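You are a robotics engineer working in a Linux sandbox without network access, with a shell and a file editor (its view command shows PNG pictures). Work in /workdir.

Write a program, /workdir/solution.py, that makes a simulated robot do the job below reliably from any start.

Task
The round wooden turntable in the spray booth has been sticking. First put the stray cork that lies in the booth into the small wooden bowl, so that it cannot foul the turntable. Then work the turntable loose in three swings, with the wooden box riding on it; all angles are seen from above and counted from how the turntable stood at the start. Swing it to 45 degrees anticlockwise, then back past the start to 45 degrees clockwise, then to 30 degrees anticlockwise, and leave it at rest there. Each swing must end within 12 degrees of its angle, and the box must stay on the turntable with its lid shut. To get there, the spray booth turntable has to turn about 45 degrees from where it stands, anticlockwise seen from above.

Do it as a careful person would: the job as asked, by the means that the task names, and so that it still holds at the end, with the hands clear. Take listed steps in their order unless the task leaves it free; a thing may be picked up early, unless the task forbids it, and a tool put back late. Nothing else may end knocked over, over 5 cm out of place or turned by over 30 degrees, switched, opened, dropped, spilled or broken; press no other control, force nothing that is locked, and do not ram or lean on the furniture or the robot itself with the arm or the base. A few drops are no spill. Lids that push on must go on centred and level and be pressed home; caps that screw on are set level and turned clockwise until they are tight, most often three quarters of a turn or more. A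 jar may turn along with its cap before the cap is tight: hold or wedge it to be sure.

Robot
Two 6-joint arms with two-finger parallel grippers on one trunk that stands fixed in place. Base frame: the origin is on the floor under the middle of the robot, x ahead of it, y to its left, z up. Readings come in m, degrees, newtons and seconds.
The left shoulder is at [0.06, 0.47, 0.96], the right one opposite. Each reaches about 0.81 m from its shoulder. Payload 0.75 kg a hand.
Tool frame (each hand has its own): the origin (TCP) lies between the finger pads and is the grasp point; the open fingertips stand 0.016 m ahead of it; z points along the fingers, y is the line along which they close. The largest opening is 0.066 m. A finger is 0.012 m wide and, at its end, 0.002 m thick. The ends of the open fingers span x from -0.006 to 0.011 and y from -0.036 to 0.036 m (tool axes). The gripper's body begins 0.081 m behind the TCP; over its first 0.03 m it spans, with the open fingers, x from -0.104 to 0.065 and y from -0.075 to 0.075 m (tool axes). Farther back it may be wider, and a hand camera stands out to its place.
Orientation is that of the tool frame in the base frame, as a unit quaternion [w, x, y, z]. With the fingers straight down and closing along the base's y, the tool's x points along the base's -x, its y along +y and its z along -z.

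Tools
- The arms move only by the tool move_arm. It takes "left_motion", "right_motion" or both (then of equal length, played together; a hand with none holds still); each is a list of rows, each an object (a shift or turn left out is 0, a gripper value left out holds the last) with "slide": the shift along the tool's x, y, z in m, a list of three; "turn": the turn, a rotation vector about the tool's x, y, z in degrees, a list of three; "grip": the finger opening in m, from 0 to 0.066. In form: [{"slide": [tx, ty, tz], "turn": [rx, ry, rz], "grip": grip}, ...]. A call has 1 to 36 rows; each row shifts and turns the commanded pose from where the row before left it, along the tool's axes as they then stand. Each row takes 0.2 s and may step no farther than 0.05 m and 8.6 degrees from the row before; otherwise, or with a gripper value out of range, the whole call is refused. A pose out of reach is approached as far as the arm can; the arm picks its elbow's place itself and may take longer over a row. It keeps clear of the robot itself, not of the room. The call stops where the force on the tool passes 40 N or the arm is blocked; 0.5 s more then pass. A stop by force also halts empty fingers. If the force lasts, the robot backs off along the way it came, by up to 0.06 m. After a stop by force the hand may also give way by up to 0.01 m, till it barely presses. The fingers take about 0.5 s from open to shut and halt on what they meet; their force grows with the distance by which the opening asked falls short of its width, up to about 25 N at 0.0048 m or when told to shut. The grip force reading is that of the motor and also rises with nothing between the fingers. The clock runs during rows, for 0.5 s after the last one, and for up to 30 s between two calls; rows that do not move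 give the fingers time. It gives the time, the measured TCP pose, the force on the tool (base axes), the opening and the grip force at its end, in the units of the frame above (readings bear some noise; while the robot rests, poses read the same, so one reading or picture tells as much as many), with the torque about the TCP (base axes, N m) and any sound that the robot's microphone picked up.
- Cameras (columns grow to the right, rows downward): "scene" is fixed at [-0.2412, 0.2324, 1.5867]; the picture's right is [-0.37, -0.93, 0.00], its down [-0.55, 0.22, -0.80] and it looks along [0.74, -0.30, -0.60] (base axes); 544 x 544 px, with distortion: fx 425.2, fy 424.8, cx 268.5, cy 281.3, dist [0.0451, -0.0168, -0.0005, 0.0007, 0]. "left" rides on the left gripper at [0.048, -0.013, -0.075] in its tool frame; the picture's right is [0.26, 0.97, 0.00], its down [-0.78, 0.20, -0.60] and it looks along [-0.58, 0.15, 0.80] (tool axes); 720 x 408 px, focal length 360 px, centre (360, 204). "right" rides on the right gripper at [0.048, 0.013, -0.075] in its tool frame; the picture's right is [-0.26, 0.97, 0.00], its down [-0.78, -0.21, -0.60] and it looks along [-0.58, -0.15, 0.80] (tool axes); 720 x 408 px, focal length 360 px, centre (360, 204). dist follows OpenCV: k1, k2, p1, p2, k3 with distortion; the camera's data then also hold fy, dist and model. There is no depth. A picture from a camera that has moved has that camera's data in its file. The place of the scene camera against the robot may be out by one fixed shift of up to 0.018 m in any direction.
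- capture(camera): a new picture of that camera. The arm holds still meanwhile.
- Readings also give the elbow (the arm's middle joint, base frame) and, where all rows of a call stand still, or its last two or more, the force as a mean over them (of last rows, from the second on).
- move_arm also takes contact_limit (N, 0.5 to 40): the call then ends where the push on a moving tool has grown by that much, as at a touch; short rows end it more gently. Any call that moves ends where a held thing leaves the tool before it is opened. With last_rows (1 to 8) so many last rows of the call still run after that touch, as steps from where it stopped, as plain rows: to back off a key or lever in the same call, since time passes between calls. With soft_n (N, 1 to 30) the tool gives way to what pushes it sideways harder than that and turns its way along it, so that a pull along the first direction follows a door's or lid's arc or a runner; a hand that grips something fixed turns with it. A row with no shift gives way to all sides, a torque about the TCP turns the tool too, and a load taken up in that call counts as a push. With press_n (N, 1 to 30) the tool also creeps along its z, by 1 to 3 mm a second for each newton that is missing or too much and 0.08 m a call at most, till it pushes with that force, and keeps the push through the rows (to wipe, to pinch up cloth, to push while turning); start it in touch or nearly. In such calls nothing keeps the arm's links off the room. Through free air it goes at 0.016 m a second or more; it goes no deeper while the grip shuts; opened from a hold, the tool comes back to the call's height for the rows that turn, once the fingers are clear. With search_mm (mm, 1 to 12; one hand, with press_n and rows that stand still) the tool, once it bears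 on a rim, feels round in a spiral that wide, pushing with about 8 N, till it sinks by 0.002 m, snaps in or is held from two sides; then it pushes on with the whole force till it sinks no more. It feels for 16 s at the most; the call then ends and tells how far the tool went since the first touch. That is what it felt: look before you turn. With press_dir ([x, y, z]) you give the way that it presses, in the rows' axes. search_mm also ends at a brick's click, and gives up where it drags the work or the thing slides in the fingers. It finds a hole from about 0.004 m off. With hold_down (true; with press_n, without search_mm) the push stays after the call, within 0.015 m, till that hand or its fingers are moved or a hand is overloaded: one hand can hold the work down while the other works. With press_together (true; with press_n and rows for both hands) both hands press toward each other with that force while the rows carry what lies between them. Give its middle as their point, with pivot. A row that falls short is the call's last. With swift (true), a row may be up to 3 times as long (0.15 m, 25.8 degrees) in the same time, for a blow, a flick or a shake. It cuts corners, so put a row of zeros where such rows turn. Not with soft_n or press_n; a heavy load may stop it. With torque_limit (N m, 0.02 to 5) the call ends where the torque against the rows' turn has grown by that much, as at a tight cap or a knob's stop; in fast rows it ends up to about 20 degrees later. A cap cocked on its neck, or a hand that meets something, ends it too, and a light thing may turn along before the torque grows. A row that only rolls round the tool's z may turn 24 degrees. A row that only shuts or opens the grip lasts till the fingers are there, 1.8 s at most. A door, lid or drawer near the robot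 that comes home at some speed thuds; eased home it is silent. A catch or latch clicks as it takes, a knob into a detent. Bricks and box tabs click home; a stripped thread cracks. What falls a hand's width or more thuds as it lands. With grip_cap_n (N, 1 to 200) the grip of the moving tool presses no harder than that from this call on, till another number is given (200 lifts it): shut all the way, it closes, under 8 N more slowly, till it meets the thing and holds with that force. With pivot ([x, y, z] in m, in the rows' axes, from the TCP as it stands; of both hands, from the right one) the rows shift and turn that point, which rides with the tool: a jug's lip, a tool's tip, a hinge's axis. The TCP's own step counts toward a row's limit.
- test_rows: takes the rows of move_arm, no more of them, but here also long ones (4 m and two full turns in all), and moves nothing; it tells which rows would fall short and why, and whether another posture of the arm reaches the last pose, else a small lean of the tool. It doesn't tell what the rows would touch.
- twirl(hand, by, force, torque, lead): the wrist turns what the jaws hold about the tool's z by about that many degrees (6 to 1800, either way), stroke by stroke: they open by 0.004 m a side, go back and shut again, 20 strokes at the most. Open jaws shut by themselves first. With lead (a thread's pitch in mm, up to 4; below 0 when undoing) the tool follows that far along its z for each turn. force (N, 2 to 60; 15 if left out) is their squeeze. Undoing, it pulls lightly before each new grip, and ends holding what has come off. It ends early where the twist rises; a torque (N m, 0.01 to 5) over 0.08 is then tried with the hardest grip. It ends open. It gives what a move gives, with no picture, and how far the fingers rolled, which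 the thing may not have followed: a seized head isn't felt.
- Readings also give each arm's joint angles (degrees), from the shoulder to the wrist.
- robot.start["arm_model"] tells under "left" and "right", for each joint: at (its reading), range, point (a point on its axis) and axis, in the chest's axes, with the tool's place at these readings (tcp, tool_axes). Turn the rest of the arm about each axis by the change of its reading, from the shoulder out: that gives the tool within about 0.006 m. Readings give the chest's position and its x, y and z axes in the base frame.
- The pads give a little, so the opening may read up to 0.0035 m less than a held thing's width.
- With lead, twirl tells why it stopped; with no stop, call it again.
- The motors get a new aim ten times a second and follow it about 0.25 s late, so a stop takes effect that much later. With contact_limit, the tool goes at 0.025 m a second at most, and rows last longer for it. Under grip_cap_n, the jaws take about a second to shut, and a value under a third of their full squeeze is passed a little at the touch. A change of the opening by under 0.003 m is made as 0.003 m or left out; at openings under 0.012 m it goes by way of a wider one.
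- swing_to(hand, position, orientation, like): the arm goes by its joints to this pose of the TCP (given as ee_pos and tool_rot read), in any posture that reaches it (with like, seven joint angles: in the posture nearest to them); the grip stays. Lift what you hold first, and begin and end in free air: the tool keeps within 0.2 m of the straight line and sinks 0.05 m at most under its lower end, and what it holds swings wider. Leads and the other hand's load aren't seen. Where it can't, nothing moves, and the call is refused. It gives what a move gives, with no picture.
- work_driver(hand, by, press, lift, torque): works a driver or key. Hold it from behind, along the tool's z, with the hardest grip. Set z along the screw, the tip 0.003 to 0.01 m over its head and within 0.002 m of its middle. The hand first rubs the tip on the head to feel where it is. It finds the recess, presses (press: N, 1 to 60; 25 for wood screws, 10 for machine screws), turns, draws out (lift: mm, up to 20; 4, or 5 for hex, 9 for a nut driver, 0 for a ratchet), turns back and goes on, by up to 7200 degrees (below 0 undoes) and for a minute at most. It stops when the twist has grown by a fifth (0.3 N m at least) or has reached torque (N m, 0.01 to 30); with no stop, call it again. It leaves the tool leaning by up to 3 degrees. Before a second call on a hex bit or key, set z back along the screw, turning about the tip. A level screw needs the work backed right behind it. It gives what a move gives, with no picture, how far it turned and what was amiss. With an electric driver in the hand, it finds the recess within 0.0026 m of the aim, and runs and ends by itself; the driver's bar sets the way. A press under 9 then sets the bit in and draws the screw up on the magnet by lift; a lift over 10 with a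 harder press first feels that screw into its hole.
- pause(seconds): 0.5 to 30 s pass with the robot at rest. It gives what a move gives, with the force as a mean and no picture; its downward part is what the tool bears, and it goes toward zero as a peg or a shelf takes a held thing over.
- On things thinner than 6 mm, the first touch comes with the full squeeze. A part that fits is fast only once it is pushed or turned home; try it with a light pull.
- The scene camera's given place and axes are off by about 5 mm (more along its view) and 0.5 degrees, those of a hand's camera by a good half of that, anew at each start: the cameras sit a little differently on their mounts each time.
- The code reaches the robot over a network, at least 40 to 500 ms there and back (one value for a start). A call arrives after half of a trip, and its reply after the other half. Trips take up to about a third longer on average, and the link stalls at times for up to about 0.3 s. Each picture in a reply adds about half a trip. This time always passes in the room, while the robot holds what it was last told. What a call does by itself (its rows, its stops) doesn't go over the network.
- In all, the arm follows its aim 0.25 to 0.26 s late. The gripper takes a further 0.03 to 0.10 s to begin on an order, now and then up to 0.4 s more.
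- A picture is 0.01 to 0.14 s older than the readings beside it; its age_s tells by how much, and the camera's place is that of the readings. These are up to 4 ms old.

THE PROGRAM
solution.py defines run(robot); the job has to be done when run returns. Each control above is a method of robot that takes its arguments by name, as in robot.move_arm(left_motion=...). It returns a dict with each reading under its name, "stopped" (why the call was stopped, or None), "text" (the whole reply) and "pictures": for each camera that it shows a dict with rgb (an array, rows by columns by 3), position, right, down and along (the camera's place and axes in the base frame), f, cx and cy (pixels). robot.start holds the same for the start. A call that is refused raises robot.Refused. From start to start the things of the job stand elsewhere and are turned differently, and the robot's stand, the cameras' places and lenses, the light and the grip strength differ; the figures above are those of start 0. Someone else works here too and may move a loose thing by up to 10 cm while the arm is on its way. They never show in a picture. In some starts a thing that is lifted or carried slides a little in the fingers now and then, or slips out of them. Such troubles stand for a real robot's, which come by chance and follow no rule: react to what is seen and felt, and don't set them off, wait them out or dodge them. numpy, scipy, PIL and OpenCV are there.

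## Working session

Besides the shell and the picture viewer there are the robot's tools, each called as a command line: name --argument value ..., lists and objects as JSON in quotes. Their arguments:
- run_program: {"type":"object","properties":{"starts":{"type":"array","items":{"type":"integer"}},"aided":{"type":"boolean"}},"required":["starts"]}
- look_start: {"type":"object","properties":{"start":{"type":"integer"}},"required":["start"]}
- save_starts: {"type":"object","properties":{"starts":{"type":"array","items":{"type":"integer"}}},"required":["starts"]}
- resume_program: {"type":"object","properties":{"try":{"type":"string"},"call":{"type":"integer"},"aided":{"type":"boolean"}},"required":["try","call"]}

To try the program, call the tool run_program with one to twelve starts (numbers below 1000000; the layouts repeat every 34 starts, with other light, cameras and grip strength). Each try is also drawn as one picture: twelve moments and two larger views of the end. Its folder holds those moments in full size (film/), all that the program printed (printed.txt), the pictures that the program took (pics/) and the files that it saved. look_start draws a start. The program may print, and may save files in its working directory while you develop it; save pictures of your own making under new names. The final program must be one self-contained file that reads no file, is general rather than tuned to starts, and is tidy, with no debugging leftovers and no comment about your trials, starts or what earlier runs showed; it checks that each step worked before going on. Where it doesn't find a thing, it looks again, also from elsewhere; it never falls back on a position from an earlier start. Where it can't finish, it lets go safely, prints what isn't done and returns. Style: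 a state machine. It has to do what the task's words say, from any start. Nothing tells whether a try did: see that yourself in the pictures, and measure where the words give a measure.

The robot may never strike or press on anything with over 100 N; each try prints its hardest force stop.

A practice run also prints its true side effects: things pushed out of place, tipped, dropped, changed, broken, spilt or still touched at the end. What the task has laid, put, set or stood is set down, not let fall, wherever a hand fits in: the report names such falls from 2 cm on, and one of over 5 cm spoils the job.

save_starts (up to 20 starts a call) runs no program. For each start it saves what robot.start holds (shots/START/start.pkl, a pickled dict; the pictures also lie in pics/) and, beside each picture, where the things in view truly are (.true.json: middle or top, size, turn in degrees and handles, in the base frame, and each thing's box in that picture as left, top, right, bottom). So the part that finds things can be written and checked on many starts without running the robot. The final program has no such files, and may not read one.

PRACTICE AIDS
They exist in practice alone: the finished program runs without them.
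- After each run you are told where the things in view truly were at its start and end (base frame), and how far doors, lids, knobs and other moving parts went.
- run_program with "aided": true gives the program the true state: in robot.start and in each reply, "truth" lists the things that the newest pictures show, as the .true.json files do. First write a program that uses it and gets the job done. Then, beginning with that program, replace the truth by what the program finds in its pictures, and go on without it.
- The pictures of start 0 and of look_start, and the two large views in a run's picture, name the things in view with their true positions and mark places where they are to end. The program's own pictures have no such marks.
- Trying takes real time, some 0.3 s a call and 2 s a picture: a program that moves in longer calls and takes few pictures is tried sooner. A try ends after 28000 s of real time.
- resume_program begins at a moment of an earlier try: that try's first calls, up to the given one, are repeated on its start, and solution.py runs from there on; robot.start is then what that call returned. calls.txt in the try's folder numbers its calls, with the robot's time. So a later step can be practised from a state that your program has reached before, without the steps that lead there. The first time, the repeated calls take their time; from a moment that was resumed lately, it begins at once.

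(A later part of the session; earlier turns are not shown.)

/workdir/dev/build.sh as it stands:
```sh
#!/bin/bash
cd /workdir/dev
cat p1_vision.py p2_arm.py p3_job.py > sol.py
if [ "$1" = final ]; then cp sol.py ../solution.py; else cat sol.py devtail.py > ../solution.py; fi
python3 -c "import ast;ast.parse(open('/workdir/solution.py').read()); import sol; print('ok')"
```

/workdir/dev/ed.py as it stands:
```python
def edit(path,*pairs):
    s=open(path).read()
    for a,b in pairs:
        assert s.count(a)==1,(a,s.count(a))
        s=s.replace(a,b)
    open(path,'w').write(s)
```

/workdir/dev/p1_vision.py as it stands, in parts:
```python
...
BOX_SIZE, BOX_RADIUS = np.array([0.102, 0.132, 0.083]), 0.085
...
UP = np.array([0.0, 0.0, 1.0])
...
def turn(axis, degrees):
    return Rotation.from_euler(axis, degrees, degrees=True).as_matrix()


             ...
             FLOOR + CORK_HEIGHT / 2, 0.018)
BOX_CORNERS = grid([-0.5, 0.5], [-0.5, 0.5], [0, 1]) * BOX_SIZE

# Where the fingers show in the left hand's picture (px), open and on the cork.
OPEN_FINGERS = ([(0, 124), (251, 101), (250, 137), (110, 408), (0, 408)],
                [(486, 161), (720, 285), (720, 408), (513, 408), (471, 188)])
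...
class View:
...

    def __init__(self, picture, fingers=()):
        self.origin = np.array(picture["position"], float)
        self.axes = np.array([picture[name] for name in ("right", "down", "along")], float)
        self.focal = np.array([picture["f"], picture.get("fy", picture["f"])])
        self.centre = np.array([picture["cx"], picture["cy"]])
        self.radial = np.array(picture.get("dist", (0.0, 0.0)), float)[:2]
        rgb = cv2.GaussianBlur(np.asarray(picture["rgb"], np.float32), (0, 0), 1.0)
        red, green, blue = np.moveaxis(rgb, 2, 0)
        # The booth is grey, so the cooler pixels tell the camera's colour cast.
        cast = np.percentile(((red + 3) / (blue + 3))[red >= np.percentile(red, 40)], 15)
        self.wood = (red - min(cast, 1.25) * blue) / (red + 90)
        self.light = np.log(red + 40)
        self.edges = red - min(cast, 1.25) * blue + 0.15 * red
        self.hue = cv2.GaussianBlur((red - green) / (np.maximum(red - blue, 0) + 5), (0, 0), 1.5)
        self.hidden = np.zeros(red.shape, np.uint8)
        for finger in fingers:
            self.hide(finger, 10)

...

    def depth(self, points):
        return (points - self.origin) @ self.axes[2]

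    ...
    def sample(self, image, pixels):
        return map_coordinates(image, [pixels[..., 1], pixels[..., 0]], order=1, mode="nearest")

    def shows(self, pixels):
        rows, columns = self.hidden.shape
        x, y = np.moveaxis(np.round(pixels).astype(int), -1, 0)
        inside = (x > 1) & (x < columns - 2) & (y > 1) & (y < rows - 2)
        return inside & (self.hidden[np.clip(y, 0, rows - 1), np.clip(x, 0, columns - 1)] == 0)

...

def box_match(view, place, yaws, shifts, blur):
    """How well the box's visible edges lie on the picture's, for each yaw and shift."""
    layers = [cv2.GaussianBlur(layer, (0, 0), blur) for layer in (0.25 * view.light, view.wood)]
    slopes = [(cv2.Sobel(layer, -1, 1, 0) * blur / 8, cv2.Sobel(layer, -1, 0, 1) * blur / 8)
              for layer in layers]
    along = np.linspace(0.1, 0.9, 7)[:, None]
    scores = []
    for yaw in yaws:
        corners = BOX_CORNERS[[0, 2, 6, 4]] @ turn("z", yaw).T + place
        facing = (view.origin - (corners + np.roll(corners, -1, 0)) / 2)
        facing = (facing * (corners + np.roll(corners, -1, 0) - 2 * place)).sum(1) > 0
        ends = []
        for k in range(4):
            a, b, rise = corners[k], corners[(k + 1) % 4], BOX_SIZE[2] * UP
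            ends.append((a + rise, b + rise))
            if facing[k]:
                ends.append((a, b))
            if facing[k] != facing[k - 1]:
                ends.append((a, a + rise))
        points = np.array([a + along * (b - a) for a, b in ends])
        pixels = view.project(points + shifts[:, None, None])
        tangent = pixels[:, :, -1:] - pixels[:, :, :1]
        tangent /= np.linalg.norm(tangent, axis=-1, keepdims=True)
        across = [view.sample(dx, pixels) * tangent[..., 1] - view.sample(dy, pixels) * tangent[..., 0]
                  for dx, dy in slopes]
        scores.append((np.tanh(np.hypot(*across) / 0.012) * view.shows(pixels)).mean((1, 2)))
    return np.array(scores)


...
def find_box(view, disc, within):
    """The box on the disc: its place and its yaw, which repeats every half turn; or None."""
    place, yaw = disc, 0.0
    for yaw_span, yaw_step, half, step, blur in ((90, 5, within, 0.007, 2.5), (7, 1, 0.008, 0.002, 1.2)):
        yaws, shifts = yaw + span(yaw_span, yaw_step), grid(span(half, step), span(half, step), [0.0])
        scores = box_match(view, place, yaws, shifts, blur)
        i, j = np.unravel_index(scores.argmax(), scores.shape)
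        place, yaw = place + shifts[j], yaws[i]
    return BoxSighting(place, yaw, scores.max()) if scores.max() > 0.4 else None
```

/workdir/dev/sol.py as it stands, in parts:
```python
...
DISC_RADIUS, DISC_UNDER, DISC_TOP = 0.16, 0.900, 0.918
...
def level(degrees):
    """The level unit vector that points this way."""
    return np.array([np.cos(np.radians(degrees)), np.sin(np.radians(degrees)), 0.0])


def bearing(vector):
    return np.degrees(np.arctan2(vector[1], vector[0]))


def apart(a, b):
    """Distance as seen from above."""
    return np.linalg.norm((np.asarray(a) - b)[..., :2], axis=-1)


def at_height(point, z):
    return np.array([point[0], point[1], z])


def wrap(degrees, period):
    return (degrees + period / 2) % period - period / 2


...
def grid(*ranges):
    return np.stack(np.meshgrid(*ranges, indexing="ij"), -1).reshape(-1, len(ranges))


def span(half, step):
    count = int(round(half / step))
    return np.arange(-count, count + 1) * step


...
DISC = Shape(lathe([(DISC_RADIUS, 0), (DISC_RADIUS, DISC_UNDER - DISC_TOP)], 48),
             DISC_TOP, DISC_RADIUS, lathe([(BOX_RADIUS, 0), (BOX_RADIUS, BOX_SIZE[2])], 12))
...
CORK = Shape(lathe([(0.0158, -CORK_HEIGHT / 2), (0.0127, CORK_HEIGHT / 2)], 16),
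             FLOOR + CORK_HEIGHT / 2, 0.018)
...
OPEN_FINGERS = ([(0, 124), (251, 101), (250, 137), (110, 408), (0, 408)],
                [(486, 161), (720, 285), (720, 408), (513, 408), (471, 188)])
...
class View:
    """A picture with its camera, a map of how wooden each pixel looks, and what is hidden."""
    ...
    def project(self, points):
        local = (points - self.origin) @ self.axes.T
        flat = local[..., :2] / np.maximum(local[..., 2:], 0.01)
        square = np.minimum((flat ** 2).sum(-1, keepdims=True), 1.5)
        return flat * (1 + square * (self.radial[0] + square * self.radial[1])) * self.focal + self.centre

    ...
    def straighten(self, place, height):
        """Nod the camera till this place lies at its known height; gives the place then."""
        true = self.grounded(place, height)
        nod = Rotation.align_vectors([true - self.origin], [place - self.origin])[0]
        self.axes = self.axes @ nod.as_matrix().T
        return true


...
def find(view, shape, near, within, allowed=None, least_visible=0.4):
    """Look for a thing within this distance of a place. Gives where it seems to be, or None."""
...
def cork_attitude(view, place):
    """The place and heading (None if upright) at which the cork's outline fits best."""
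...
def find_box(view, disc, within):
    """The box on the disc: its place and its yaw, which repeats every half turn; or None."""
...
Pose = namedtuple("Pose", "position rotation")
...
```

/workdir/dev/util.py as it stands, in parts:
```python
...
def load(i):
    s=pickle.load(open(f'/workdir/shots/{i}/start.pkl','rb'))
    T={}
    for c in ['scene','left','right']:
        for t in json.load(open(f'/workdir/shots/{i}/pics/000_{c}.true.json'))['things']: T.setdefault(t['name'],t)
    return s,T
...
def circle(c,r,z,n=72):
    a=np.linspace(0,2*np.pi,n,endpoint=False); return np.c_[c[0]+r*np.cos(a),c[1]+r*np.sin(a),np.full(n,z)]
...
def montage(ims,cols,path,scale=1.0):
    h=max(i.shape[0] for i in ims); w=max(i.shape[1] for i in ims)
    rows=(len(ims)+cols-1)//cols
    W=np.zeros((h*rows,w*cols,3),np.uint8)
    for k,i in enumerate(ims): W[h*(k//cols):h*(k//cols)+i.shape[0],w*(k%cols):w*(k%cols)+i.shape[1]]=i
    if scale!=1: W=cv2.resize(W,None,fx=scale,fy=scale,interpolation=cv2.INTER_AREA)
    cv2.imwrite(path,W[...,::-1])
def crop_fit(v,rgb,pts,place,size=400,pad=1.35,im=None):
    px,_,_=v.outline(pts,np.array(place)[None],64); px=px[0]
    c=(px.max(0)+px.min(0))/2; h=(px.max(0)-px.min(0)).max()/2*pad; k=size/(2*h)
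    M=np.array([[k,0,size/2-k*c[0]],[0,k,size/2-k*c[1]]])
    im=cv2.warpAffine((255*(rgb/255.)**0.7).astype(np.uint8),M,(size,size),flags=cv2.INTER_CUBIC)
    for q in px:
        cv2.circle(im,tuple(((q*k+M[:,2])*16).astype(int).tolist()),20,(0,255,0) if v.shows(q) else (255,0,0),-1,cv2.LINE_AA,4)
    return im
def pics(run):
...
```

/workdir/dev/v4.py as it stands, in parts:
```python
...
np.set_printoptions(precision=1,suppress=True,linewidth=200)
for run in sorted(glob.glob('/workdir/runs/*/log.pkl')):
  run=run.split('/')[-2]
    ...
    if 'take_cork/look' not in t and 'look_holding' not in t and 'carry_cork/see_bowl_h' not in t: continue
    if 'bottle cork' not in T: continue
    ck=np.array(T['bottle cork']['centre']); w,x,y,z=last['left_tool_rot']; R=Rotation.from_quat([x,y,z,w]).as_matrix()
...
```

View /workdir/pics/a.png

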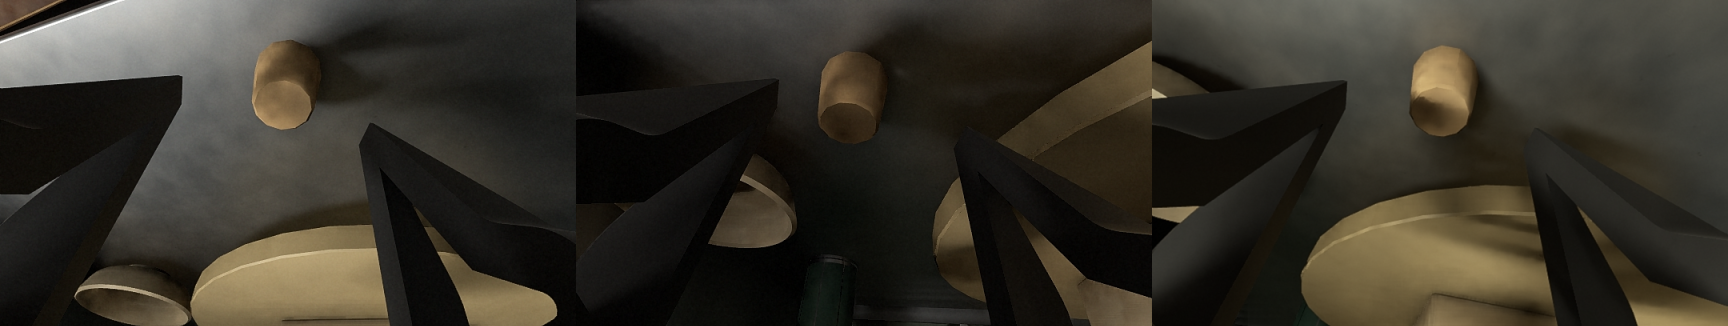

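```bash
cd /workdir/dev; cat > v5.py <<'E'
import sys,glob; from util import *; from sol import *
np.set_printoptions(precision=1,suppress=True,linewidth=200)
ims=[]
for run in ['007_start0','007_start2','008_start14','008_start19','009_start1','009_start11','009_start4','009_start9']:
  t,c,p,T,last=[x for x in pics(run) if 'take_cork/look' in x[0]][0]
  w,x,y,z=last['left_tool_rot']; R=Rotation.from_quat([x,y,z,w]).as_matrix(); o=np.array(last['left_ee_pos'])
  v=View(p); print(run,1000*R.T@(v.origin-o),(v.axes@R*100).ravel(),p['f'],p['cx'],p['cy'])
  g=last['left_finger_gap']/2
  tips=np.array([[xx,s*yy,0.016] for s in (-1,1) for xx in (-0.006,0.0,0.006,0.011) for yy in (g,g+0.003)])
  im=(255*(p['rgb']/255.)**0.5).astype(np.uint8); k=2; im=cv2.resize(im,None,fx=k,fy=k,interpolation=cv2.INTER_CUBIC)
  for q in v.project(tips@R.T+o): cv2.circle(im,tuple((((q+.5)*k-.5)*16).astype(int).tolist()),24,(0,255,0),-1,cv2.LINE_AA,4)
  ims.append(im[120:460,340:1140])
montage(ims,2,'/workdir/pics/a.png')
E
python3 v5.py
```

```text
007_start0 [ 48.2 -11.9 -73. ] [ 25.5  96.7  -0.  -77.5  20.4 -59.8 -57.8  15.2  80.2] 360.3 360.0 204.0
007_start2 [ 48.3 -13.6 -74.1] [ 25.7  96.6  -0.  -77.6  20.6 -59.6 -57.6  15.3  80.3] 360.3 360.0 204.0
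008_start14 [ 48.2 -12.2 -73.3] [ 25.8  96.6   0.2 -77.3  20.8 -59.9 -57.9  15.3  80.1] 360.3 360.0 204.0
008_start19 [ 48.5 -13.4 -74.4] [ 25.6  96.7   0.  -77.6  20.5 -59.6 -57.6  15.2  80.3] 360.3 360.0 204.0
009_start1 [ 48.  -12.4 -74.8] [ 26.2  96.5  -0.  -77.6  21.1 -59.5 -57.4  15.6  80.4] 360.3 360.0 204.0
009_start11 [ 49.7 -12.5 -74.1] [ 25.5  96.7   0.1 -77.6  20.5 -59.6 -57.6  15.1  80.3] 360.3 360.0 204.0
009_start4 [ 47.1 -13.6 -73.7] [ 25.5  96.7   0.1 -77.6  20.5 -59.6 -57.7  15.2  80.3] 360.3 360.0 204.0
009_start9 [ 46.9 -13.1 -73.8] [ 26.1  96.5  -0.1 -77.5  20.9 -59.6 -57.6  15.6  80.3] 360.3 360.0 204.0
```

View /workdir/pics/a.png

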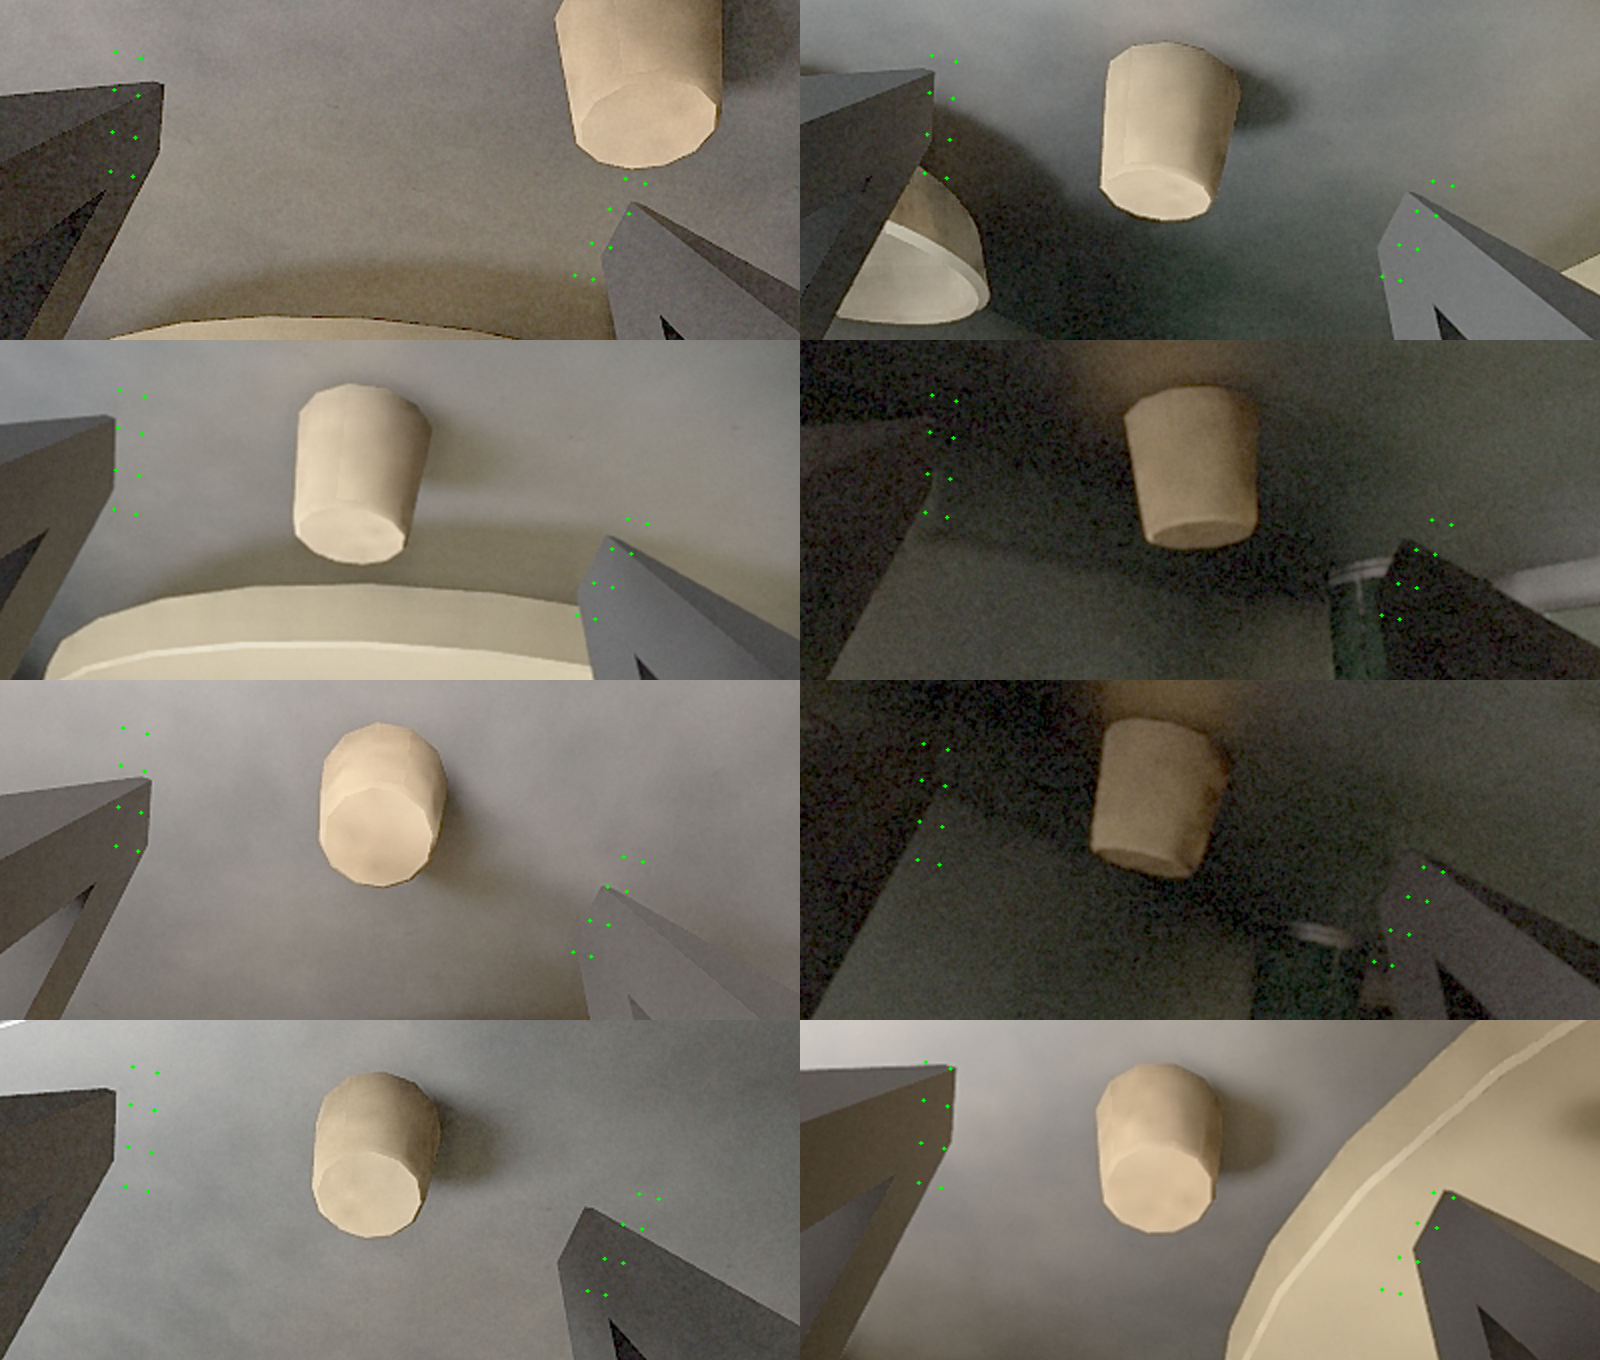

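```bash
cd /workdir/dev; cat > m1.py <<'E'
import sys,glob; from util import *; from sol import *
from scipy.optimize import minimize
np.set_printoptions(precision=1,suppress=True,linewidth=200)
NOM=np.array([0.048,-0.013,-0.075])
def tool(last):
    w,x,y,z=last['left_tool_rot']; return Rotation.from_quat([x,y,z,w]).as_matrix()
data={}
for i in range(24):
    s,T=load(i); data.setdefault(i,[]).append((s['pictures']['left'],tool(s)))
for run in sorted(glob.glob('/workdir/runs/*/log.pkl')):
    run=run.split('/')[-2]
    if run<'007': continue
    for t,c,p,T,last in [x for x in pics(run) if x[1]=='left' and x[4]['left_finger_gap']>0.065][1:5]:
        data[int(run.split('start')[1])].append((p,tool(last)))
G={}
for i,L in data.items():
    gx=gy=0; out=[]
    for p,R in L[:5]:
        l=np.log(cv2.GaussianBlur(p['rgb'].astype(np.float32).mean(2),(0,0),1.5)+15)
        out.append((cv2.Sobel(l,-1,1,0)/8,cv2.Sobel(l,-1,0,1)/8))
    G[i]=(out,Rc(L[0][0])@L[0][1])
def edges(q):
    x0,x1,y1,s0,sx,sy=q; E=[]
    for s in (-1,1):
        a=np.array([x0,s*0.033,0.016]); b=np.array([x1,s*0.033,0.016]); c=np.array([x1,s*y1,0.016])
        E+=[(a,b),(a,a+0.03*np.array([s0,0,-1])),(c,c+0.03*np.array([sx,s*sy,-1]))]
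    return np.array(E)
def score(i,q,shifts):
    out,A=G[i]; E=edges(q); t=np.linspace(0.1,0.9,8)[:,None]
    P=E[:,:1]+t*(E[:,1:]-E[:,:1])
    loc=(P-NOM-shifts[:,None,None])@A.T; px=loc[...,:2]/loc[...,2:]*360.3+(360,204)
    tg=px[:,:,-1:]-px[:,:,:1]; tg/=np.linalg.norm(tg,axis=-1,keepdims=True); sc=0
    for gx,gy in out:
        f=lambda im: map_coordinates(im,[px[...,1],px[...,0]],order=1,mode='nearest')
        sc=sc+np.tanh(np.abs(f(gx)*tg[...,1]-f(gy)*tg[...,0])/0.08).mean((1,2))
    return sc/len(out)
q=np.array([-0.005,0.007,0.035,-0.2,0.2,0.4])
big=grid(span(0.01,0.001),span(0.01,0.001),span(0.012,0.001)); small=grid(*[span(0.001,0.00025)]*3)
S={}
for it in range(4):
    for i in G:
        if it<2: S[i]=big[score(i,q,big).argmax()]
        S[i]=S[i]+small[score(i,q,S[i]+small).argmax()]
    sc=np.array([1e-3,1e-3,1e-3,0.05,0.05,0.05,1e-3,1e-3,1e-3])
    r=minimize(lambda z:-np.mean([score(i,q+z[:6]*sc[:6],(S[i]+z[6:]*sc[6:])[None])[0] for i in G]),np.zeros(9),method='Powell',options={'maxfev':600,'xtol':0.05})
    q=q+r.x[:6]*sc[:6]
    for i in S: S[i]=S[i]+r.x[6:]*sc[6:]
    M=np.array(list(S.values())); print(it,(q*1000),-r.fun*100,M.mean(0)*1000,M.std(0)*1000)
for i in S: print(i,S[i]*1000,round(score(i,q,S[i][None])[0],2),len(G[i][0]),end=' | ' if i%3<2 else '\n')
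E
timeout 550 python3 m1.py
```

```text
0 [  -3.7    6.5   35.  -155.4  216.5  370.8] 71.35328690872366 [-1.8  0.6  0.4] [3.2 1.8 2.6]
1 [  -3.7    6.5   34.7 -160.8  219.7  366.2] 76.67247774510739 [-1.9  0.6  0.7] [3.  1.8 2.5]
2 [  -3.7    6.5   34.6 -162.5  220.2  364.5] 76.77699459040392 [-1.9  0.6  0.7] [3.  1.8 2.5]
3 [  -3.7    6.5   34.6 -163.   220.2  364.6] 76.78578771601433 [-1.9  0.6  0.7] [3.  1.8 2.6]
0 [-1.1 -1.2  1.1] 0.83 5 | 1 [ 2.4  0.3 -2.4] 0.81 5 | 2 [-1.6  2.3  0.1] 0.76 5
3 [-0.8  0.5  0.9] 0.76 5 | 4 [-0.6  5.  -1.1] 0.83 5 | 5 [-5.3  0.   1.6] 0.78 5
6 [-1.8 -1.7  0.6] 0.8 5 | 7 [-1.1 -0.2 -0.4] 0.75 5 | 8 [-1.3  2.  -0.6] 0.88 5
9 [-6.1 -0.5  1.6] 0.74 5 | 10 [-6.3 -1.   7.6] 0.68 1 | 11 [-3.8  3.  -1.6] 0.79 5
12 [-6.6  2.3  5.9] 0.77 1 | 13 [ 2.7  1.3 -1.1] 0.7 1 | 14 [-1.8  3.5  3.6] 0.81 5
15 [-4.3 -0.2  3.1] 0.83 1 | 16 [-0.1 -0.7 -4.6] 0.7 1 | 17 [-4.6  1.5  1.4] 0.71 1
18 [-6.6 -1.7  0.1] 0.73 1 | 19 [-0.3  2.5  0.9] 0.78 5 | 20 [-0.3 -1.2  1.4] 0.75 1
21 [ 3.2 -0.2 -0.4] 0.84 1 | 22 [ 3.7 -1.5 -2.4] 0.63 1 | 23 [-2.1 -0.2  0.9] 0.73 1
```

```bash
cd /workdir/runs; for r in 009_*; do echo $r $(grep -m1 "see_box (" $r/trace.txt | sed 's/.*disc//') $(grep -o "yaw=[-0-9.]*\|'arc', [-0-9.]\{1,6\}" $r/trace.txt | tr '\n' ' ') TRUE $(grep "cap.*see_box" $r/trace.txt | sed 's/.* tt //' | tr '\n' ' '); done; grep -B8 -A3 "was stopped" 009_start6/trace.txt | cut -c1-130
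```

```text
009_start1 ', array([0.6933, 0.256 , 0.918 ])) yaw=1.0 'arc', 0.0 TRUE 0.0
009_start11 ', array([0.6478, 0.2419, 0.918 ])) yaw=2.0 'arc', 0.0 yaw=-1.0 'arc', 0.0 yaw=48.0 'arc', 46.772 yaw=-48.0 'arc', -92.06 yaw=34.0 'arc', 77.194 TRUE 0.0 0.0 48.4 -46.9 33.6
009_start3 ', array([0.7414, 0.248 , 0.918 ])) yaw=-3.0 'arc', 0.0 yaw=-3.0 'arc', 0.0 yaw=43.0 'arc', 45.544 yaw=-48.0 'arc', -91.06 yaw=27.0 'arc', 76.858 TRUE 0.0 0.0 43.6 -45.6 29.0
009_start4 ', array([0.6525, 0.2683, 0.918 ])) yaw=2.0 'arc', 0.0 yaw=-2.0 'arc', 0.0 yaw=45.0 'arc', 48.825 yaw=-47.0 'arc', -90.09 yaw=29.0 'arc', 76.586 TRUE 0.0 0.0 46.2 -42.9 32.2
009_start6 ', array([0.6448, 0.2497, 0.918 ])) yaw=5.0 'arc', 0.0 yaw=5.0 'arc', 0.0 yaw=42.0 'arc', 45.504 yaw=50.0 'arc', 7.0892 yaw=-37.0 'arc', -88.80 yaw=37.0 'arc', 75.212 TRUE 0.0 0.0 43.0 49.7 -38.0 35.9
009_start7 ', array([0.5969, 0.2867, 0.918 ])) yaw=0.0 'arc', 0.0 yaw=-1.0 'arc', 0.0 yaw=47.0 'arc', 44.778 yaw=-48.0 'arc', -92.06 yaw=33.0 'arc', 77.155 TRUE 0.0 0.0 46.0 -48.8 31.7
009_start8 ', array([0.6474, 0.2367, 0.918 ])) yaw=5.0 'arc', 0.0 yaw=5.0 'arc', 0.0 yaw=52.0 'arc', 44.222 yaw=-46.0 'arc', -91.98 yaw=38.0 'arc', 78.871 TRUE 0.0 0.0 45.2 -50.3 31.7
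009_start9 ', array([0.6435, 0.2331, 0.918 ])) yaw=1.0 'arc', 0.0 TRUE 0.0
#   err [-0.1  0.1  2.2] of 20 lean 53 spare 0.019
32 move set_down_cork/settle [0.5788, -0.0542, 0.9183] F [5.1, -4.5, 5.6] 0.029  t 46.4
#   err [-0.4  0.3 -1.7] of 16 lean 52 spare 0.021
33 move set_down_cork/let_go/grip [0.5788, -0.0538, 0.9177] F [0.2, -0.4, 0.9] 0.038  t 48.0
34 move set_down_cork/let_go [0.5783, -0.0558, 0.9469] F [-0.8, 0.5, -8.3] 0.038  t 49.8
#   err [ -0.5  -2.  -10.8] of 40 lean 53 spare 0.018
35 move check_cork/see_bowl/look_at/travel/rise [0.5771, -0.0549, 0.9582] F [-24.0, 24.8, -3.8] 0.038 stopped in row 3 (left hand)
#   err [  57.   -58.1 -101.8] of 140 lean 54 spare 0.020
'check_cork' was stopped: stopped in row 3 (left hand): the force on the tool passed its limit at 40 N (the readings are from afte
36 move check_cork/see_bowl/look_at/travel/rise [0.521, 0.0014, 1.0445] F [17.6, -17.0, 0.0] 0.038  t 53.2
#   err [  1.5  -2.1 -15.5] of 131 lean 53 spare 0.068
37 move check_cork/see_bowl/look_at/travel [0.4982, 0.0331, 1.0629] F [-20.6, 19.8, -11.4] 0.038  t 54.9
```

```bash
cd /workdir/dev; cat > v6.py <<'E'
import sys; from util import *; from sol import *
ims=[];i2=[]
for run in sys.argv[1:]:
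  t,c,p,T,last=[x for x in pics(run) if 'take_cork/look' in x[0]][1]
  v=View(p,OPEN_FINGERS); ck=np.array(T['bottle cork']['centre'])
  s=find(v,CORK,ck,0.05,least_visible=0.5); pl,h=cork_attitude(v,s.place)
  ims.append(crop_fit(v,p['rgb'],CORK,pl,380))
  e=np.clip(v.edges*255/np.percentile(v.edges,99.5),0,255).astype(np.uint8)
  i2.append(crop_fit(v,np.repeat(e[...,None],3,2),CORK,pl,380))
montage(ims+i2,len(ims),'/workdir/pics/a.png')
E
python3 v6.py 009_start1 009_start4 009_start9 009_start3 009_start11
```

```text
(no output)
```

View /workdir/pics/a.png

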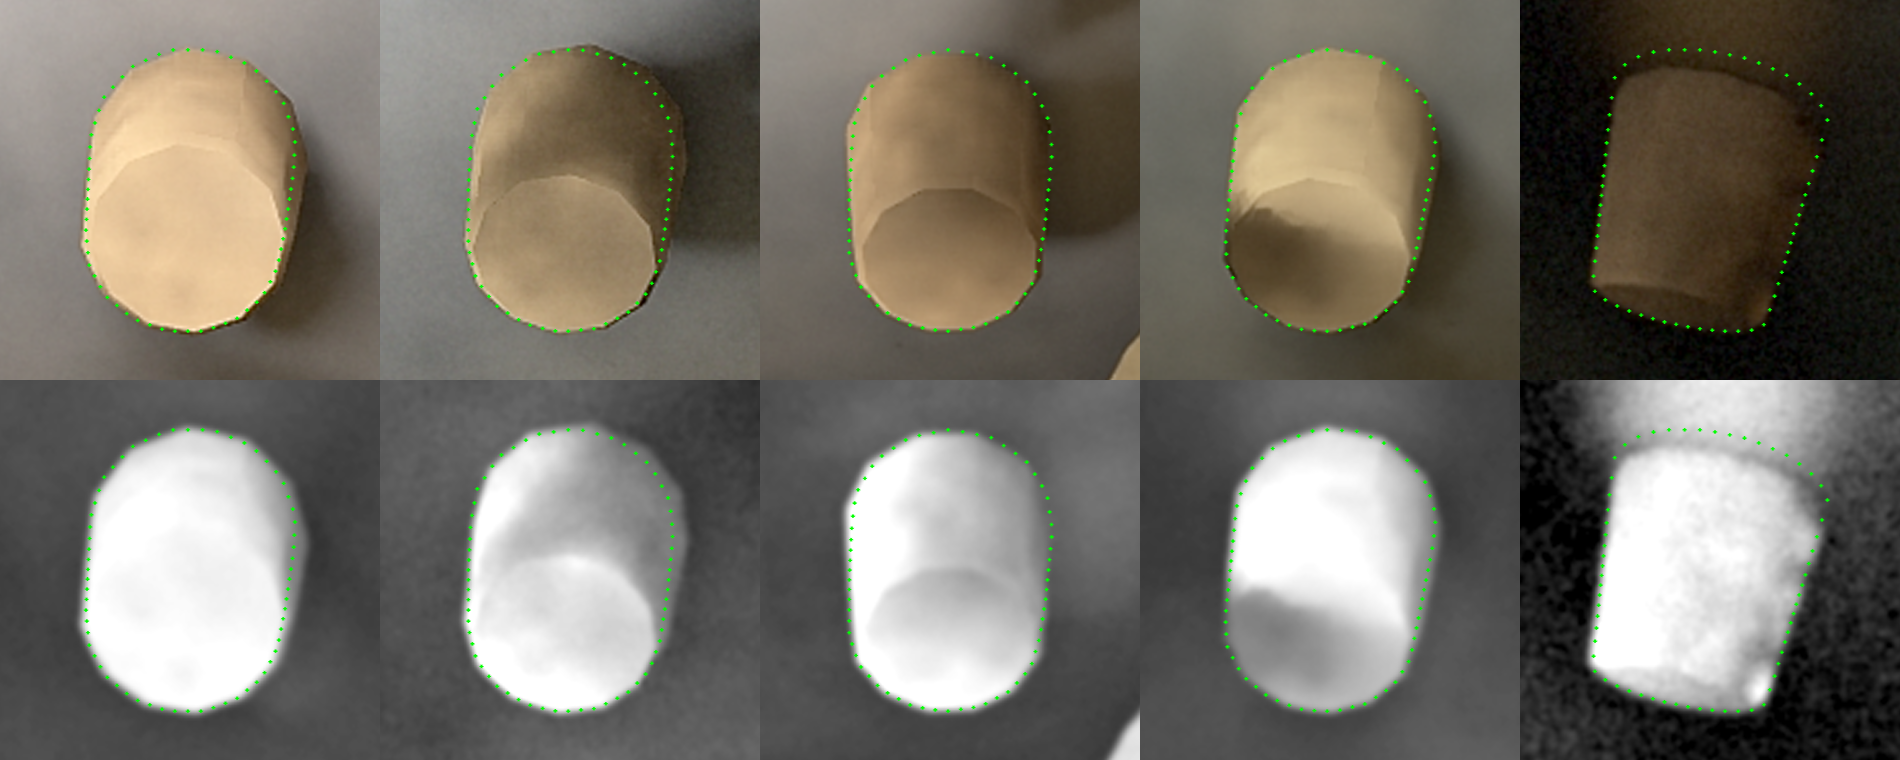

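```bash
cd /workdir/dev; python3 - <<'E'
from ed import edit
edit('p1_vision.py',
('''# Where the fingers show in the left hand's picture (px), open and on the cork.
''','''# Edges of the open fingertips in the tool frame: the end, the inner back and the outer front one.
TIP_EDGES = np.array([np.array(edge) * (1, side, 1) for side in (-1, 1) for edge in (
    [(-0.0037, 0.033, 0.016), (0.0065, 0.033, 0.016)],
    [(-0.0037, 0.033, 0.016), (-0.0086, 0.033, -0.014)],
    [(0.0065, 0.0346, 0.016), (0.0131, 0.0455, -0.014)])])
# Where the fingers show in the left hand's picture (px), open and on the cork.
'''),
('''    def __init__(self, picture, fingers=()):
        self.origin = np.array(picture["position"], float)
''','''    def __init__(self, picture, fingers=()):
        self.origin = np.array(picture["position"], float)
'''),
('''def box_match(view, place, yaws, shifts, blur):
    """How well the box's visible edges lie on the picture's, for each yaw and shift."""
    layers = [cv2.GaussianBlur(layer, (0, 0), blur) for layer in (0.25 * view.light, view.wood)]
    slopes = [(cv2.Sobel(layer, -1, 1, 0) * blur / 8, cv2.Sobel(layer, -1, 0, 1) * blur / 8)
              for layer in layers]
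    along = np.linspace(0.1, 0.9, 7)[:, None]
    scores = []
    for yaw in yaws:
        corners = BOX_CORNERS[[0, 2, 6, 4]] @ turn("z", yaw).T + place
        facing = (view.origin - (corners + np.roll(corners, -1, 0)) / 2)
        facing = (facing * (corners + np.roll(corners, -1, 0) - 2 * place)).sum(1) > 0
        ends = []
        for k in range(4):
            a, b, rise = corners[k], corners[(k + 1) % 4], BOX_SIZE[2] * UP
            ends.append((a + rise, b + rise))
            if facing[k]:
                ends.append((a, b))
            if facing[k] != facing[k - 1]:
                ends.append((a, a + rise))
        points = np.array([a + along * (b - a) for a, b in ends])
        pixels = view.project(points + shifts[:, None, None])
        tangent = pixels[:, :, -1:] - pixels[:, :, :1]
        tangent /= np.linalg.norm(tangent, axis=-1, keepdims=True)
        across = [view.sample(dx, pixels) * tangent[..., 1] - view.sample(dy, pixels) * tangent[..., 0]
                  for dx, dy in slopes]
        scores.append((np.tanh(np.hypot(*across) / 0.012) * view.shows(pixels)).mean((1, 2)))
    return np.array(scores)
''','''def edge_match(view, slopes, edges, shifts, contrast):
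    """How well straight edges, given by their ends, lie on the picture's, for each shift."""
    points = edges[:, :1] + np.linspace(0.1, 0.9, 7)[:, None] * (edges[:, 1:] - edges[:, :1])
    pixels = view.project(points + shifts[:, None, None])
    tangent = pixels[:, :, -1:] - pixels[:, :, :1]
    tangent /= np.linalg.norm(tangent, axis=-1, keepdims=True)
    across = [view.sample(dx, pixels) * tangent[..., 1] - view.sample(dy, pixels) * tangent[..., 0]
              for dx, dy in slopes]
    return (np.tanh(np.linalg.norm(across, axis=0) / contrast) * view.shows(pixels)).mean((1, 2))


class Mount:
    """Where the camera truly sits on the hand, learnt from where the open fingertips show."""

    SHIFTS = grid(span(0.011, 0.001), span(0.008, 0.001), span(0.011, 0.001))

    def __init__(self):
        self.nominal = None
        self.pictures = 0
        self.scores = -30 * (self.SHIFTS ** 2).sum(1)

    def learn(self, view, pose):
        if self.nominal is None:
            self.nominal = pose.rotation.T @ (view.origin - pose.position)
        view.origin = pose.position + pose.rotation @ self.nominal
        edges = TIP_EDGES @ pose.rotation.T + pose.position
        self.scores += edge_match(view, view.slopes(1.2), edges, -self.SHIFTS @ pose.rotation.T, 0.02)
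        self.pictures += 1

    def camera_place(self, pose):
        return pose.position + pose.rotation @ (self.nominal + self.SHIFTS[self.scores.argmax()])


def box_edges(view, place, yaw):
    """The ends of the box's edges that show from this camera."""
    corners = BOX_CORNERS @ turn("z", yaw).T + place
    middles = (corners + np.roll(corners, -1, 0)) / 2
    facing = ((view.origin - middles) * (middles - place)).sum(1) > 0
    edges = []
    for k in range(4):
        a, b, rise = corners[k], corners[(k + 1) % 4], BOX_SIZE[2] * UP
        edges.append((a + rise, b + rise))
        if facing[k]:
            edges.append((a, b))
        if facing[k] != facing[k - 1]:
            edges.append((a, a + rise))
    return np.array(edges)
'''),
('''        scores = box_match(view, place, yaws, shifts, blur)
''','''        slopes = view.slopes(blur)
        scores = np.array([edge_match(view, slopes, box_edges(view, place, y), shifts, 0.012) for y in yaws])
'''),
('''BOX_CORNERS = grid([-0.5, 0.5], [-0.5, 0.5], [0, 1]) * BOX_SIZE''','''BOX_CORNERS = np.array([(-1, -1, 0), (-1, 1, 0), (1, 1, 0), (1, -1, 0)]) * BOX_SIZE / 2'''),
('''    def depth(self, points):''','''    def slopes(self, blur):
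        """The gradients of brightness and of woodenness."""
        layers = [cv2.GaussianBlur(layer, (0, 0), blur) * blur / 8 for layer in (0.25 * self.light, self.wood)]
        return [(cv2.Sobel(layer, -1, 1, 0), cv2.Sobel(layer, -1, 0, 1)) for layer in layers]

    def depth(self, points):'''))
E
./build.sh; cat > m2.py <<'E'
import sys,glob,time; from util import *; from sol import *
np.set_printoptions(precision=1,suppress=True,linewidth=200)
def pose(last):
    w,x,y,z=last['left_tool_rot']; return Pose(np.array(last['left_ee_pos']),Rotation.from_quat([x,y,z,w]).as_matrix())
out={}
for run in sorted(glob.glob('/workdir/runs/*/log.pkl')):
    run=run.split('/')[-2]
    if run<sys.argv[1]: continue
    P=[x for x in pics(run) if x[1]=='left' and x[0]!='start']; m=Mount(); h=[]
    for t,c,p,T,last in P[:4]:
        t0=time.time(); m.learn(View(p),pose(last)); h.append(1000*(m.nominal+m.SHIFTS[m.scores.argmax()]-(0.048,-0.013,-0.075)))
    print(run,*h,round(time.time()-t0,2))
    for t,c,p,T,last in P: p['position']=m.camera_place(pose(last))
    out[run]=[(t,p,T,pose(last)) for t,c,p,T,last in P]
pickle.dump(out,open('cal.pkl','wb'))
E
python3 m2.py 007
```

```text
ok
007_start0 [-0.8 -1.   0.6] [-0.8 -1.   0.6] [-0.8 -1.   0.6] [-0.8 -1.   0.6] 0.09
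007_start2 [-2.   1.9 -0.1] [-2.   2.9  0.9] [-2.   2.9  0.9] [-2.   2.9  0.9] 0.08
008_start11 [-3.6  2.8 -1.5] [-3.6  2.8 -1.5] [-3.6  2.8 -2.5] [-3.6  2.8 -2.5] 0.08
008_start14 [-1.9  3.4  3.9] [-1.9  3.4  3.9] [-1.9  3.4  3.9] [-1.9  3.4  3.9] 0.08
008_start19 [-0.4  2.1  0.9] [-0.4  2.1  0.9] [-0.4  2.1  0.9] [-0.4  2.1  0.9] 0.08
008_start5 [-5.6  0.3  1.9] [-5.6  0.3  1.9] [-5.6  0.3  1.9] [-5.6  0.3  1.9] 0.08
009_start1 [ 2.6  0.9 -2.3] [ 2.6 -0.1 -3.3] [ 2.6 -0.1 -3.3] [ 2.6 -0.1 -3.3] 0.08
009_start11 [-3.8  3.3 -1.5] [-3.8  3.3 -1.5] [-3.8  3.3 -1.5] [-3.8  3.3 -1.5] 0.08
009_start3 [-1.   1.1  1.9] [-1.   1.1  1.9] [-1.   1.1  1.9] [-1.   1.1  0.9] 0.08
009_start4 [-0.2  4.8 -2.1] [-0.2  4.8 -1.1] [-0.2  4.8 -1.1] [-0.2  4.8 -2.1] 0.08
009_start6 [-1.5 -1.4  0.7] [-1.5 -1.4  0.7] [-1.5 -1.4  0.7] [-1.5 -1.4  0.7] 0.08
009_start7 [-1.3 -0.7  0.5] [-0.3 -0.7 -1.5] [-1.3 -0.7  0.5] [-1.3 -0.7  0.5] 0.08
009_start8 [-1.8  1.7 -0.5] [-1.8  2.7  0.5] [-0.8  1.7 -1.5] [-0.8  1.7 -1.5] 0.08
009_start9 [-5.6 -0.1  2.4] [-5.6 -0.1  2.4] [-5.6 -1.1  1.4] [-5.6 -1.1  1.4] 0.08
```

```bash
cd /workdir/dev; cat > m3.py <<'E'
import sys,glob,time; from util import *; from sol import *
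from scipy.optimize import minimize
np.set_printoptions(precision=1,suppress=True,linewidth=200)
D=pickle.load(open('cal.pkl','rb'))
def ranged(hand,place,height):
    reach=np.sqrt(np.sum((place-hand)**2)-(height-hand[2])**2); return at_height(hand+reach*level(bearing(place-hand)),height)
res={}
for run,P in D.items():
    T=P[-1][2]; d=at_height(T['spray booth turntable']['pivot'],DISC_TOP); o=[]
    for t,p,T,po in P[1:4]:
        v=View(p,OPEN_FINGERS); s=find(v,DISC,d,0.06,least_visible=0.2); r=ranged(po.position,s.place,DISC_TOP)
        o.append(f"{1000*(s.place-d)} rng {1000*(apart(r,po.position)-apart(d,po.position)):.1f} brg {wrap(bearing(r-po.position)-bearing(d-po.position),360):.1f}")
    print(run.ljust(12),*[x.ljust(42) for x in o])
E
python3 m3.py
```

```text
007_start0   [15.3  0.2  6.6] rng 3.7 brg 3.8           [ 1.7 10.9  2. ] rng 3.1 brg 3.4           [ 19.8  17.1 -10.6] rng 22.7 brg 4.3      
007_start2   [14.  -7.4  2. ] rng 13.4 brg 1.8          [ 1.1 -0.4  4.4] rng -1.5 brg -0.2         [ 9.9 -7.5  4.5] rng 7.7 brg -0.8         
008_start11  [  8.   -7.2 -10.3] rng 16.2 brg 0.7       [ 6.9  0.8 -6. ] rng 10.2 brg -0.3         [  4.2  -1.4 -14.4] rng 18.0 brg 0.0      
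008_start14  [23.1 -4.4 -7.7] rng 22.5 brg 3.7          [-0.6  6.3 -2.3] rng 2.7 brg 1.8           [ 5.7  0.9 -6.7] rng 11.7 brg 0.4         
008_start19  [13.3 -8.6 -0.7] rng 15.6 brg 1.5          [-6.4  2.4 -3.7] rng -3.0 brg 1.3          [  0.1 -21.   -5.8] rng 11.9 brg -3.8     
008_start5   [23.2  6.   3.8] rng 7.2 brg 5.6           [5.1 9.4 5.4] rng 4.0 brg 2.5              [22.6 30.   1.4] rng 13.1 brg 6.5         
009_start1   [ 2.2 -2.  16.2] rng -7.2 brg 0.2          [ 13.6 -10.6  15.2] rng 0.7 brg -3.8       [17.5  7.3 18.9] rng -2.3 brg 2.4         
009_start11  [ 6.1 -6.  -9.7] rng 14.7 brg 0.5          [ 5.8  2.8 -3.7] rng 8.8 brg 0.4           [ 2.2  2.2 -9.8] rng 10.5 brg 0.6         
009_start3   [ 5.7 -8.1  2.7] rng 8.2 brg -0.2          [ 6.4 -4.6  3.2] rng 2.8 brg -1.7          [ 4.7 -3.3  4. ] rng 1.9 brg -0.3         
009_start4   [-10.9   0.3   6.3] rng -10.5 brg -2.7     [ 10.    3.8 -11.3] rng 18.3 brg 0.3       [ -0.5   7.5 -30.2] rng 25.2 brg 1.3      
009_start6   [11.6 -0.3  2.7] rng 4.6 brg 2.6           [5.4 5.6 3.8] rng 3.7 brg 1.4              [20.3 10.3 -9.8] rng 24.4 brg 3.1         
009_start7   [  9.1 -10.4  -3.9] rng 16.5 brg 0.3       [-0.8  0.1 -4.6] rng 2.6 brg 0.1           [  0.6 -14.6  -6.2] rng 10.8 brg -2.7     
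009_start8   [27.1  1.5 -1.8] rng 13.7 brg 6.3          [-2.2 15.9 -0.4] rng 2.0 brg 5.3           [15.3 22.3 -7.5] rng 14.8 brg 5.0         
009_start9   [  6.2  -9.7 -16.9] rng 22.9 brg -0.1      [-7.1  7.3 -8.6] rng 1.3 brg 2.6           [-10.6 -10.9 -20.5] rng 13.7 brg -2.8     
```

```bash
cd /workdir/dev; cat > m4.py <<'E'
import sys,glob,time; from util import *; from sol import *
from scipy.optimize import minimize
np.set_printoptions(precision=1,suppress=True,linewidth=200)
D=pickle.load(open('cal.pkl','rb'))
def refine(v,b,mode):
    best=None
    for blur in (1.6,1.0):
        sl=v.slopes(blur)
        def f(z):
            E=box_edges(v,b.place,b.yaw+z[0])
            if mode in('lid','lid6'): E=E[(E[...,2]>DISC_TOP+0.05).all(1)]
            if mode in('six','lid6'):
                c=b.place+0.06*UP; E=(E-c)@Rotation.from_rotvec([z[4],z[5],0],degrees=True).as_matrix().T+c
            return -edge_match(v,sl,E,z[None,1:4]*0.001,0.02)[0]+2e-4*z[3]**2+1e-3*(z[4]**2+z[5]**2)
        z0=np.zeros(6) if best is None else best
        best=minimize(f,z0,method='Nelder-Mead',options={'initial_simplex':np.vstack([z0,z0+2*np.eye(6)]),'xatol':0.1,'fatol':1e-4,'maxfev':500}).x
    return b.yaw+best[0]
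allr=[]
for run,P in D.items():
    T=P[-1][2]; d=at_height(T['spray booth turntable']['pivot'],DISC_TOP); o=[]
    for t,p,T,po in P:
        if 'see_box' not in t: continue
        v=View(p,OPEN_FINGERS); s=find(v,DISC,d,0.06,least_visible=0.3); pl=v.straighten(s.place,DISC_TOP); b=find_box(v,pl,0.021); tr=T['spray booth turntable']['now']
        o.append([b.yaw-tr]+[refine(v,b,m)-tr for m in ('all','lid','six','lid6')])
    o=np.array(o)
    if len(o)>3: print(run,*o.T); allr.append(o[1:]-o[0])
a=np.vstack(allr); print('rms',np.sqrt((a**2).mean(0)),'max',np.abs(a).max(0))
E
python3 m4.py
```

```text
007_start0 [5.  1.3 3.3 3.9] [4.1 3.3 3.  3.7] [2.5 2.4 1.6 4.1] [4.2 4.1 2.9 4.2] [2.3 1.3 3.5 3.9]
007_start2 [ 1.   1.3  2.3 -0.4] [1.  1.4 1.  1. ] [1.2 1.1 2.1 1.5] [0.7 1.  1.6 1.1] [ 0.5  1.  -0.4  1. ]
008_start14 [ 0.   2.3 -0.6  0.6] [ 1.   2.3 -1.2  2.4] [2.3 2.4 2.4 2.7] [1.  2.2 0.5 2.4] [1.7 1.9 1.3 2.5]
008_start19 [0.  1.4 2.7 1.3] [0.2 2.3 4.5 1.3] [2.8 2.4 3.4 2.4] [1.6 1.1 4.5 0.6] [1.5 0.3 3.6 1.3]
008_start5 [7.  8.2 4.9 3.  6.4] [5.1 4.6 4.2 2.7 5.4] [3.1 3.6 4.2 1.5 3.7] [5.2 5.3 4.9 2.8 5.5] [3.4 4.6 4.7 2.2 4.9]
009_start11 [-2.  -2.  -0.4 -1.1  0.4] [-1.5 -2.  -0.9 -1.7 -0.2] [-1.8 -1.4 -0.8 -1.2 -0.8] [-0.7 -1.  -0.7 -2.6 -0.5] [-1.1 -0.9 -0.9 -1.4 -1. ]
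009_start3 [-3.  -3.  -0.6 -1.4 -2. ] [-1.9 -1.7 -1.1 -2.3 -1. ] [-2.7 -2.2 -1.5 -2.1 -1.8] [-1.5 -1.5 -1.1 -2.1 -0.9] [-1.6 -1.4 -1.2 -2.3 -1.7]
009_start4 [ 2.  -2.  -1.2 -3.1  0.8] [-1.8 -3.  -1.9 -2.9 -0.6] [-2.3 -2.  -2.6 -4.3 -2.7] [-0.8 -1.1 -1.2 -2.3 -1.1] [-2.5 -2.2 -3.3 -3.6 -1.4]
009_start6 [ 4.   5.  -1.   0.3  1.   0.1] [2.7 1.6 1.3 1.5 1.1 1.5] [0.6 1.3 1.8 0.8 0.9 2.4] [2.5 2.7 2.5 2.2 1.1 2.5] [0.6 0.7 2.5 2.1 1.  2.5]
009_start7 [-1.  -1.   0.   0.8  1.3] [ 0.1 -0.5  0.4  1.4  0.8] [1.4 1.5 0.8 1.1 1. ] [ 0.4  0.3  0.  -1.2  0.3] [ 0.6  0.6 -0.3 -3.1  0.3]
009_start8 [5.  6.  5.8 4.3 6.3] [5.4 5.6 6.1 4.1 6.1] [6.3 6.  3.9 6.5 6.5] [5.7 5.7 6.1 4.2 6.4] [6.4 5.9 5.8 5.4 6.3]
rms [2.3 1.3 0.9 0.9 1.1] max [5.1 4.3 2.5 2.9 3.8]
```

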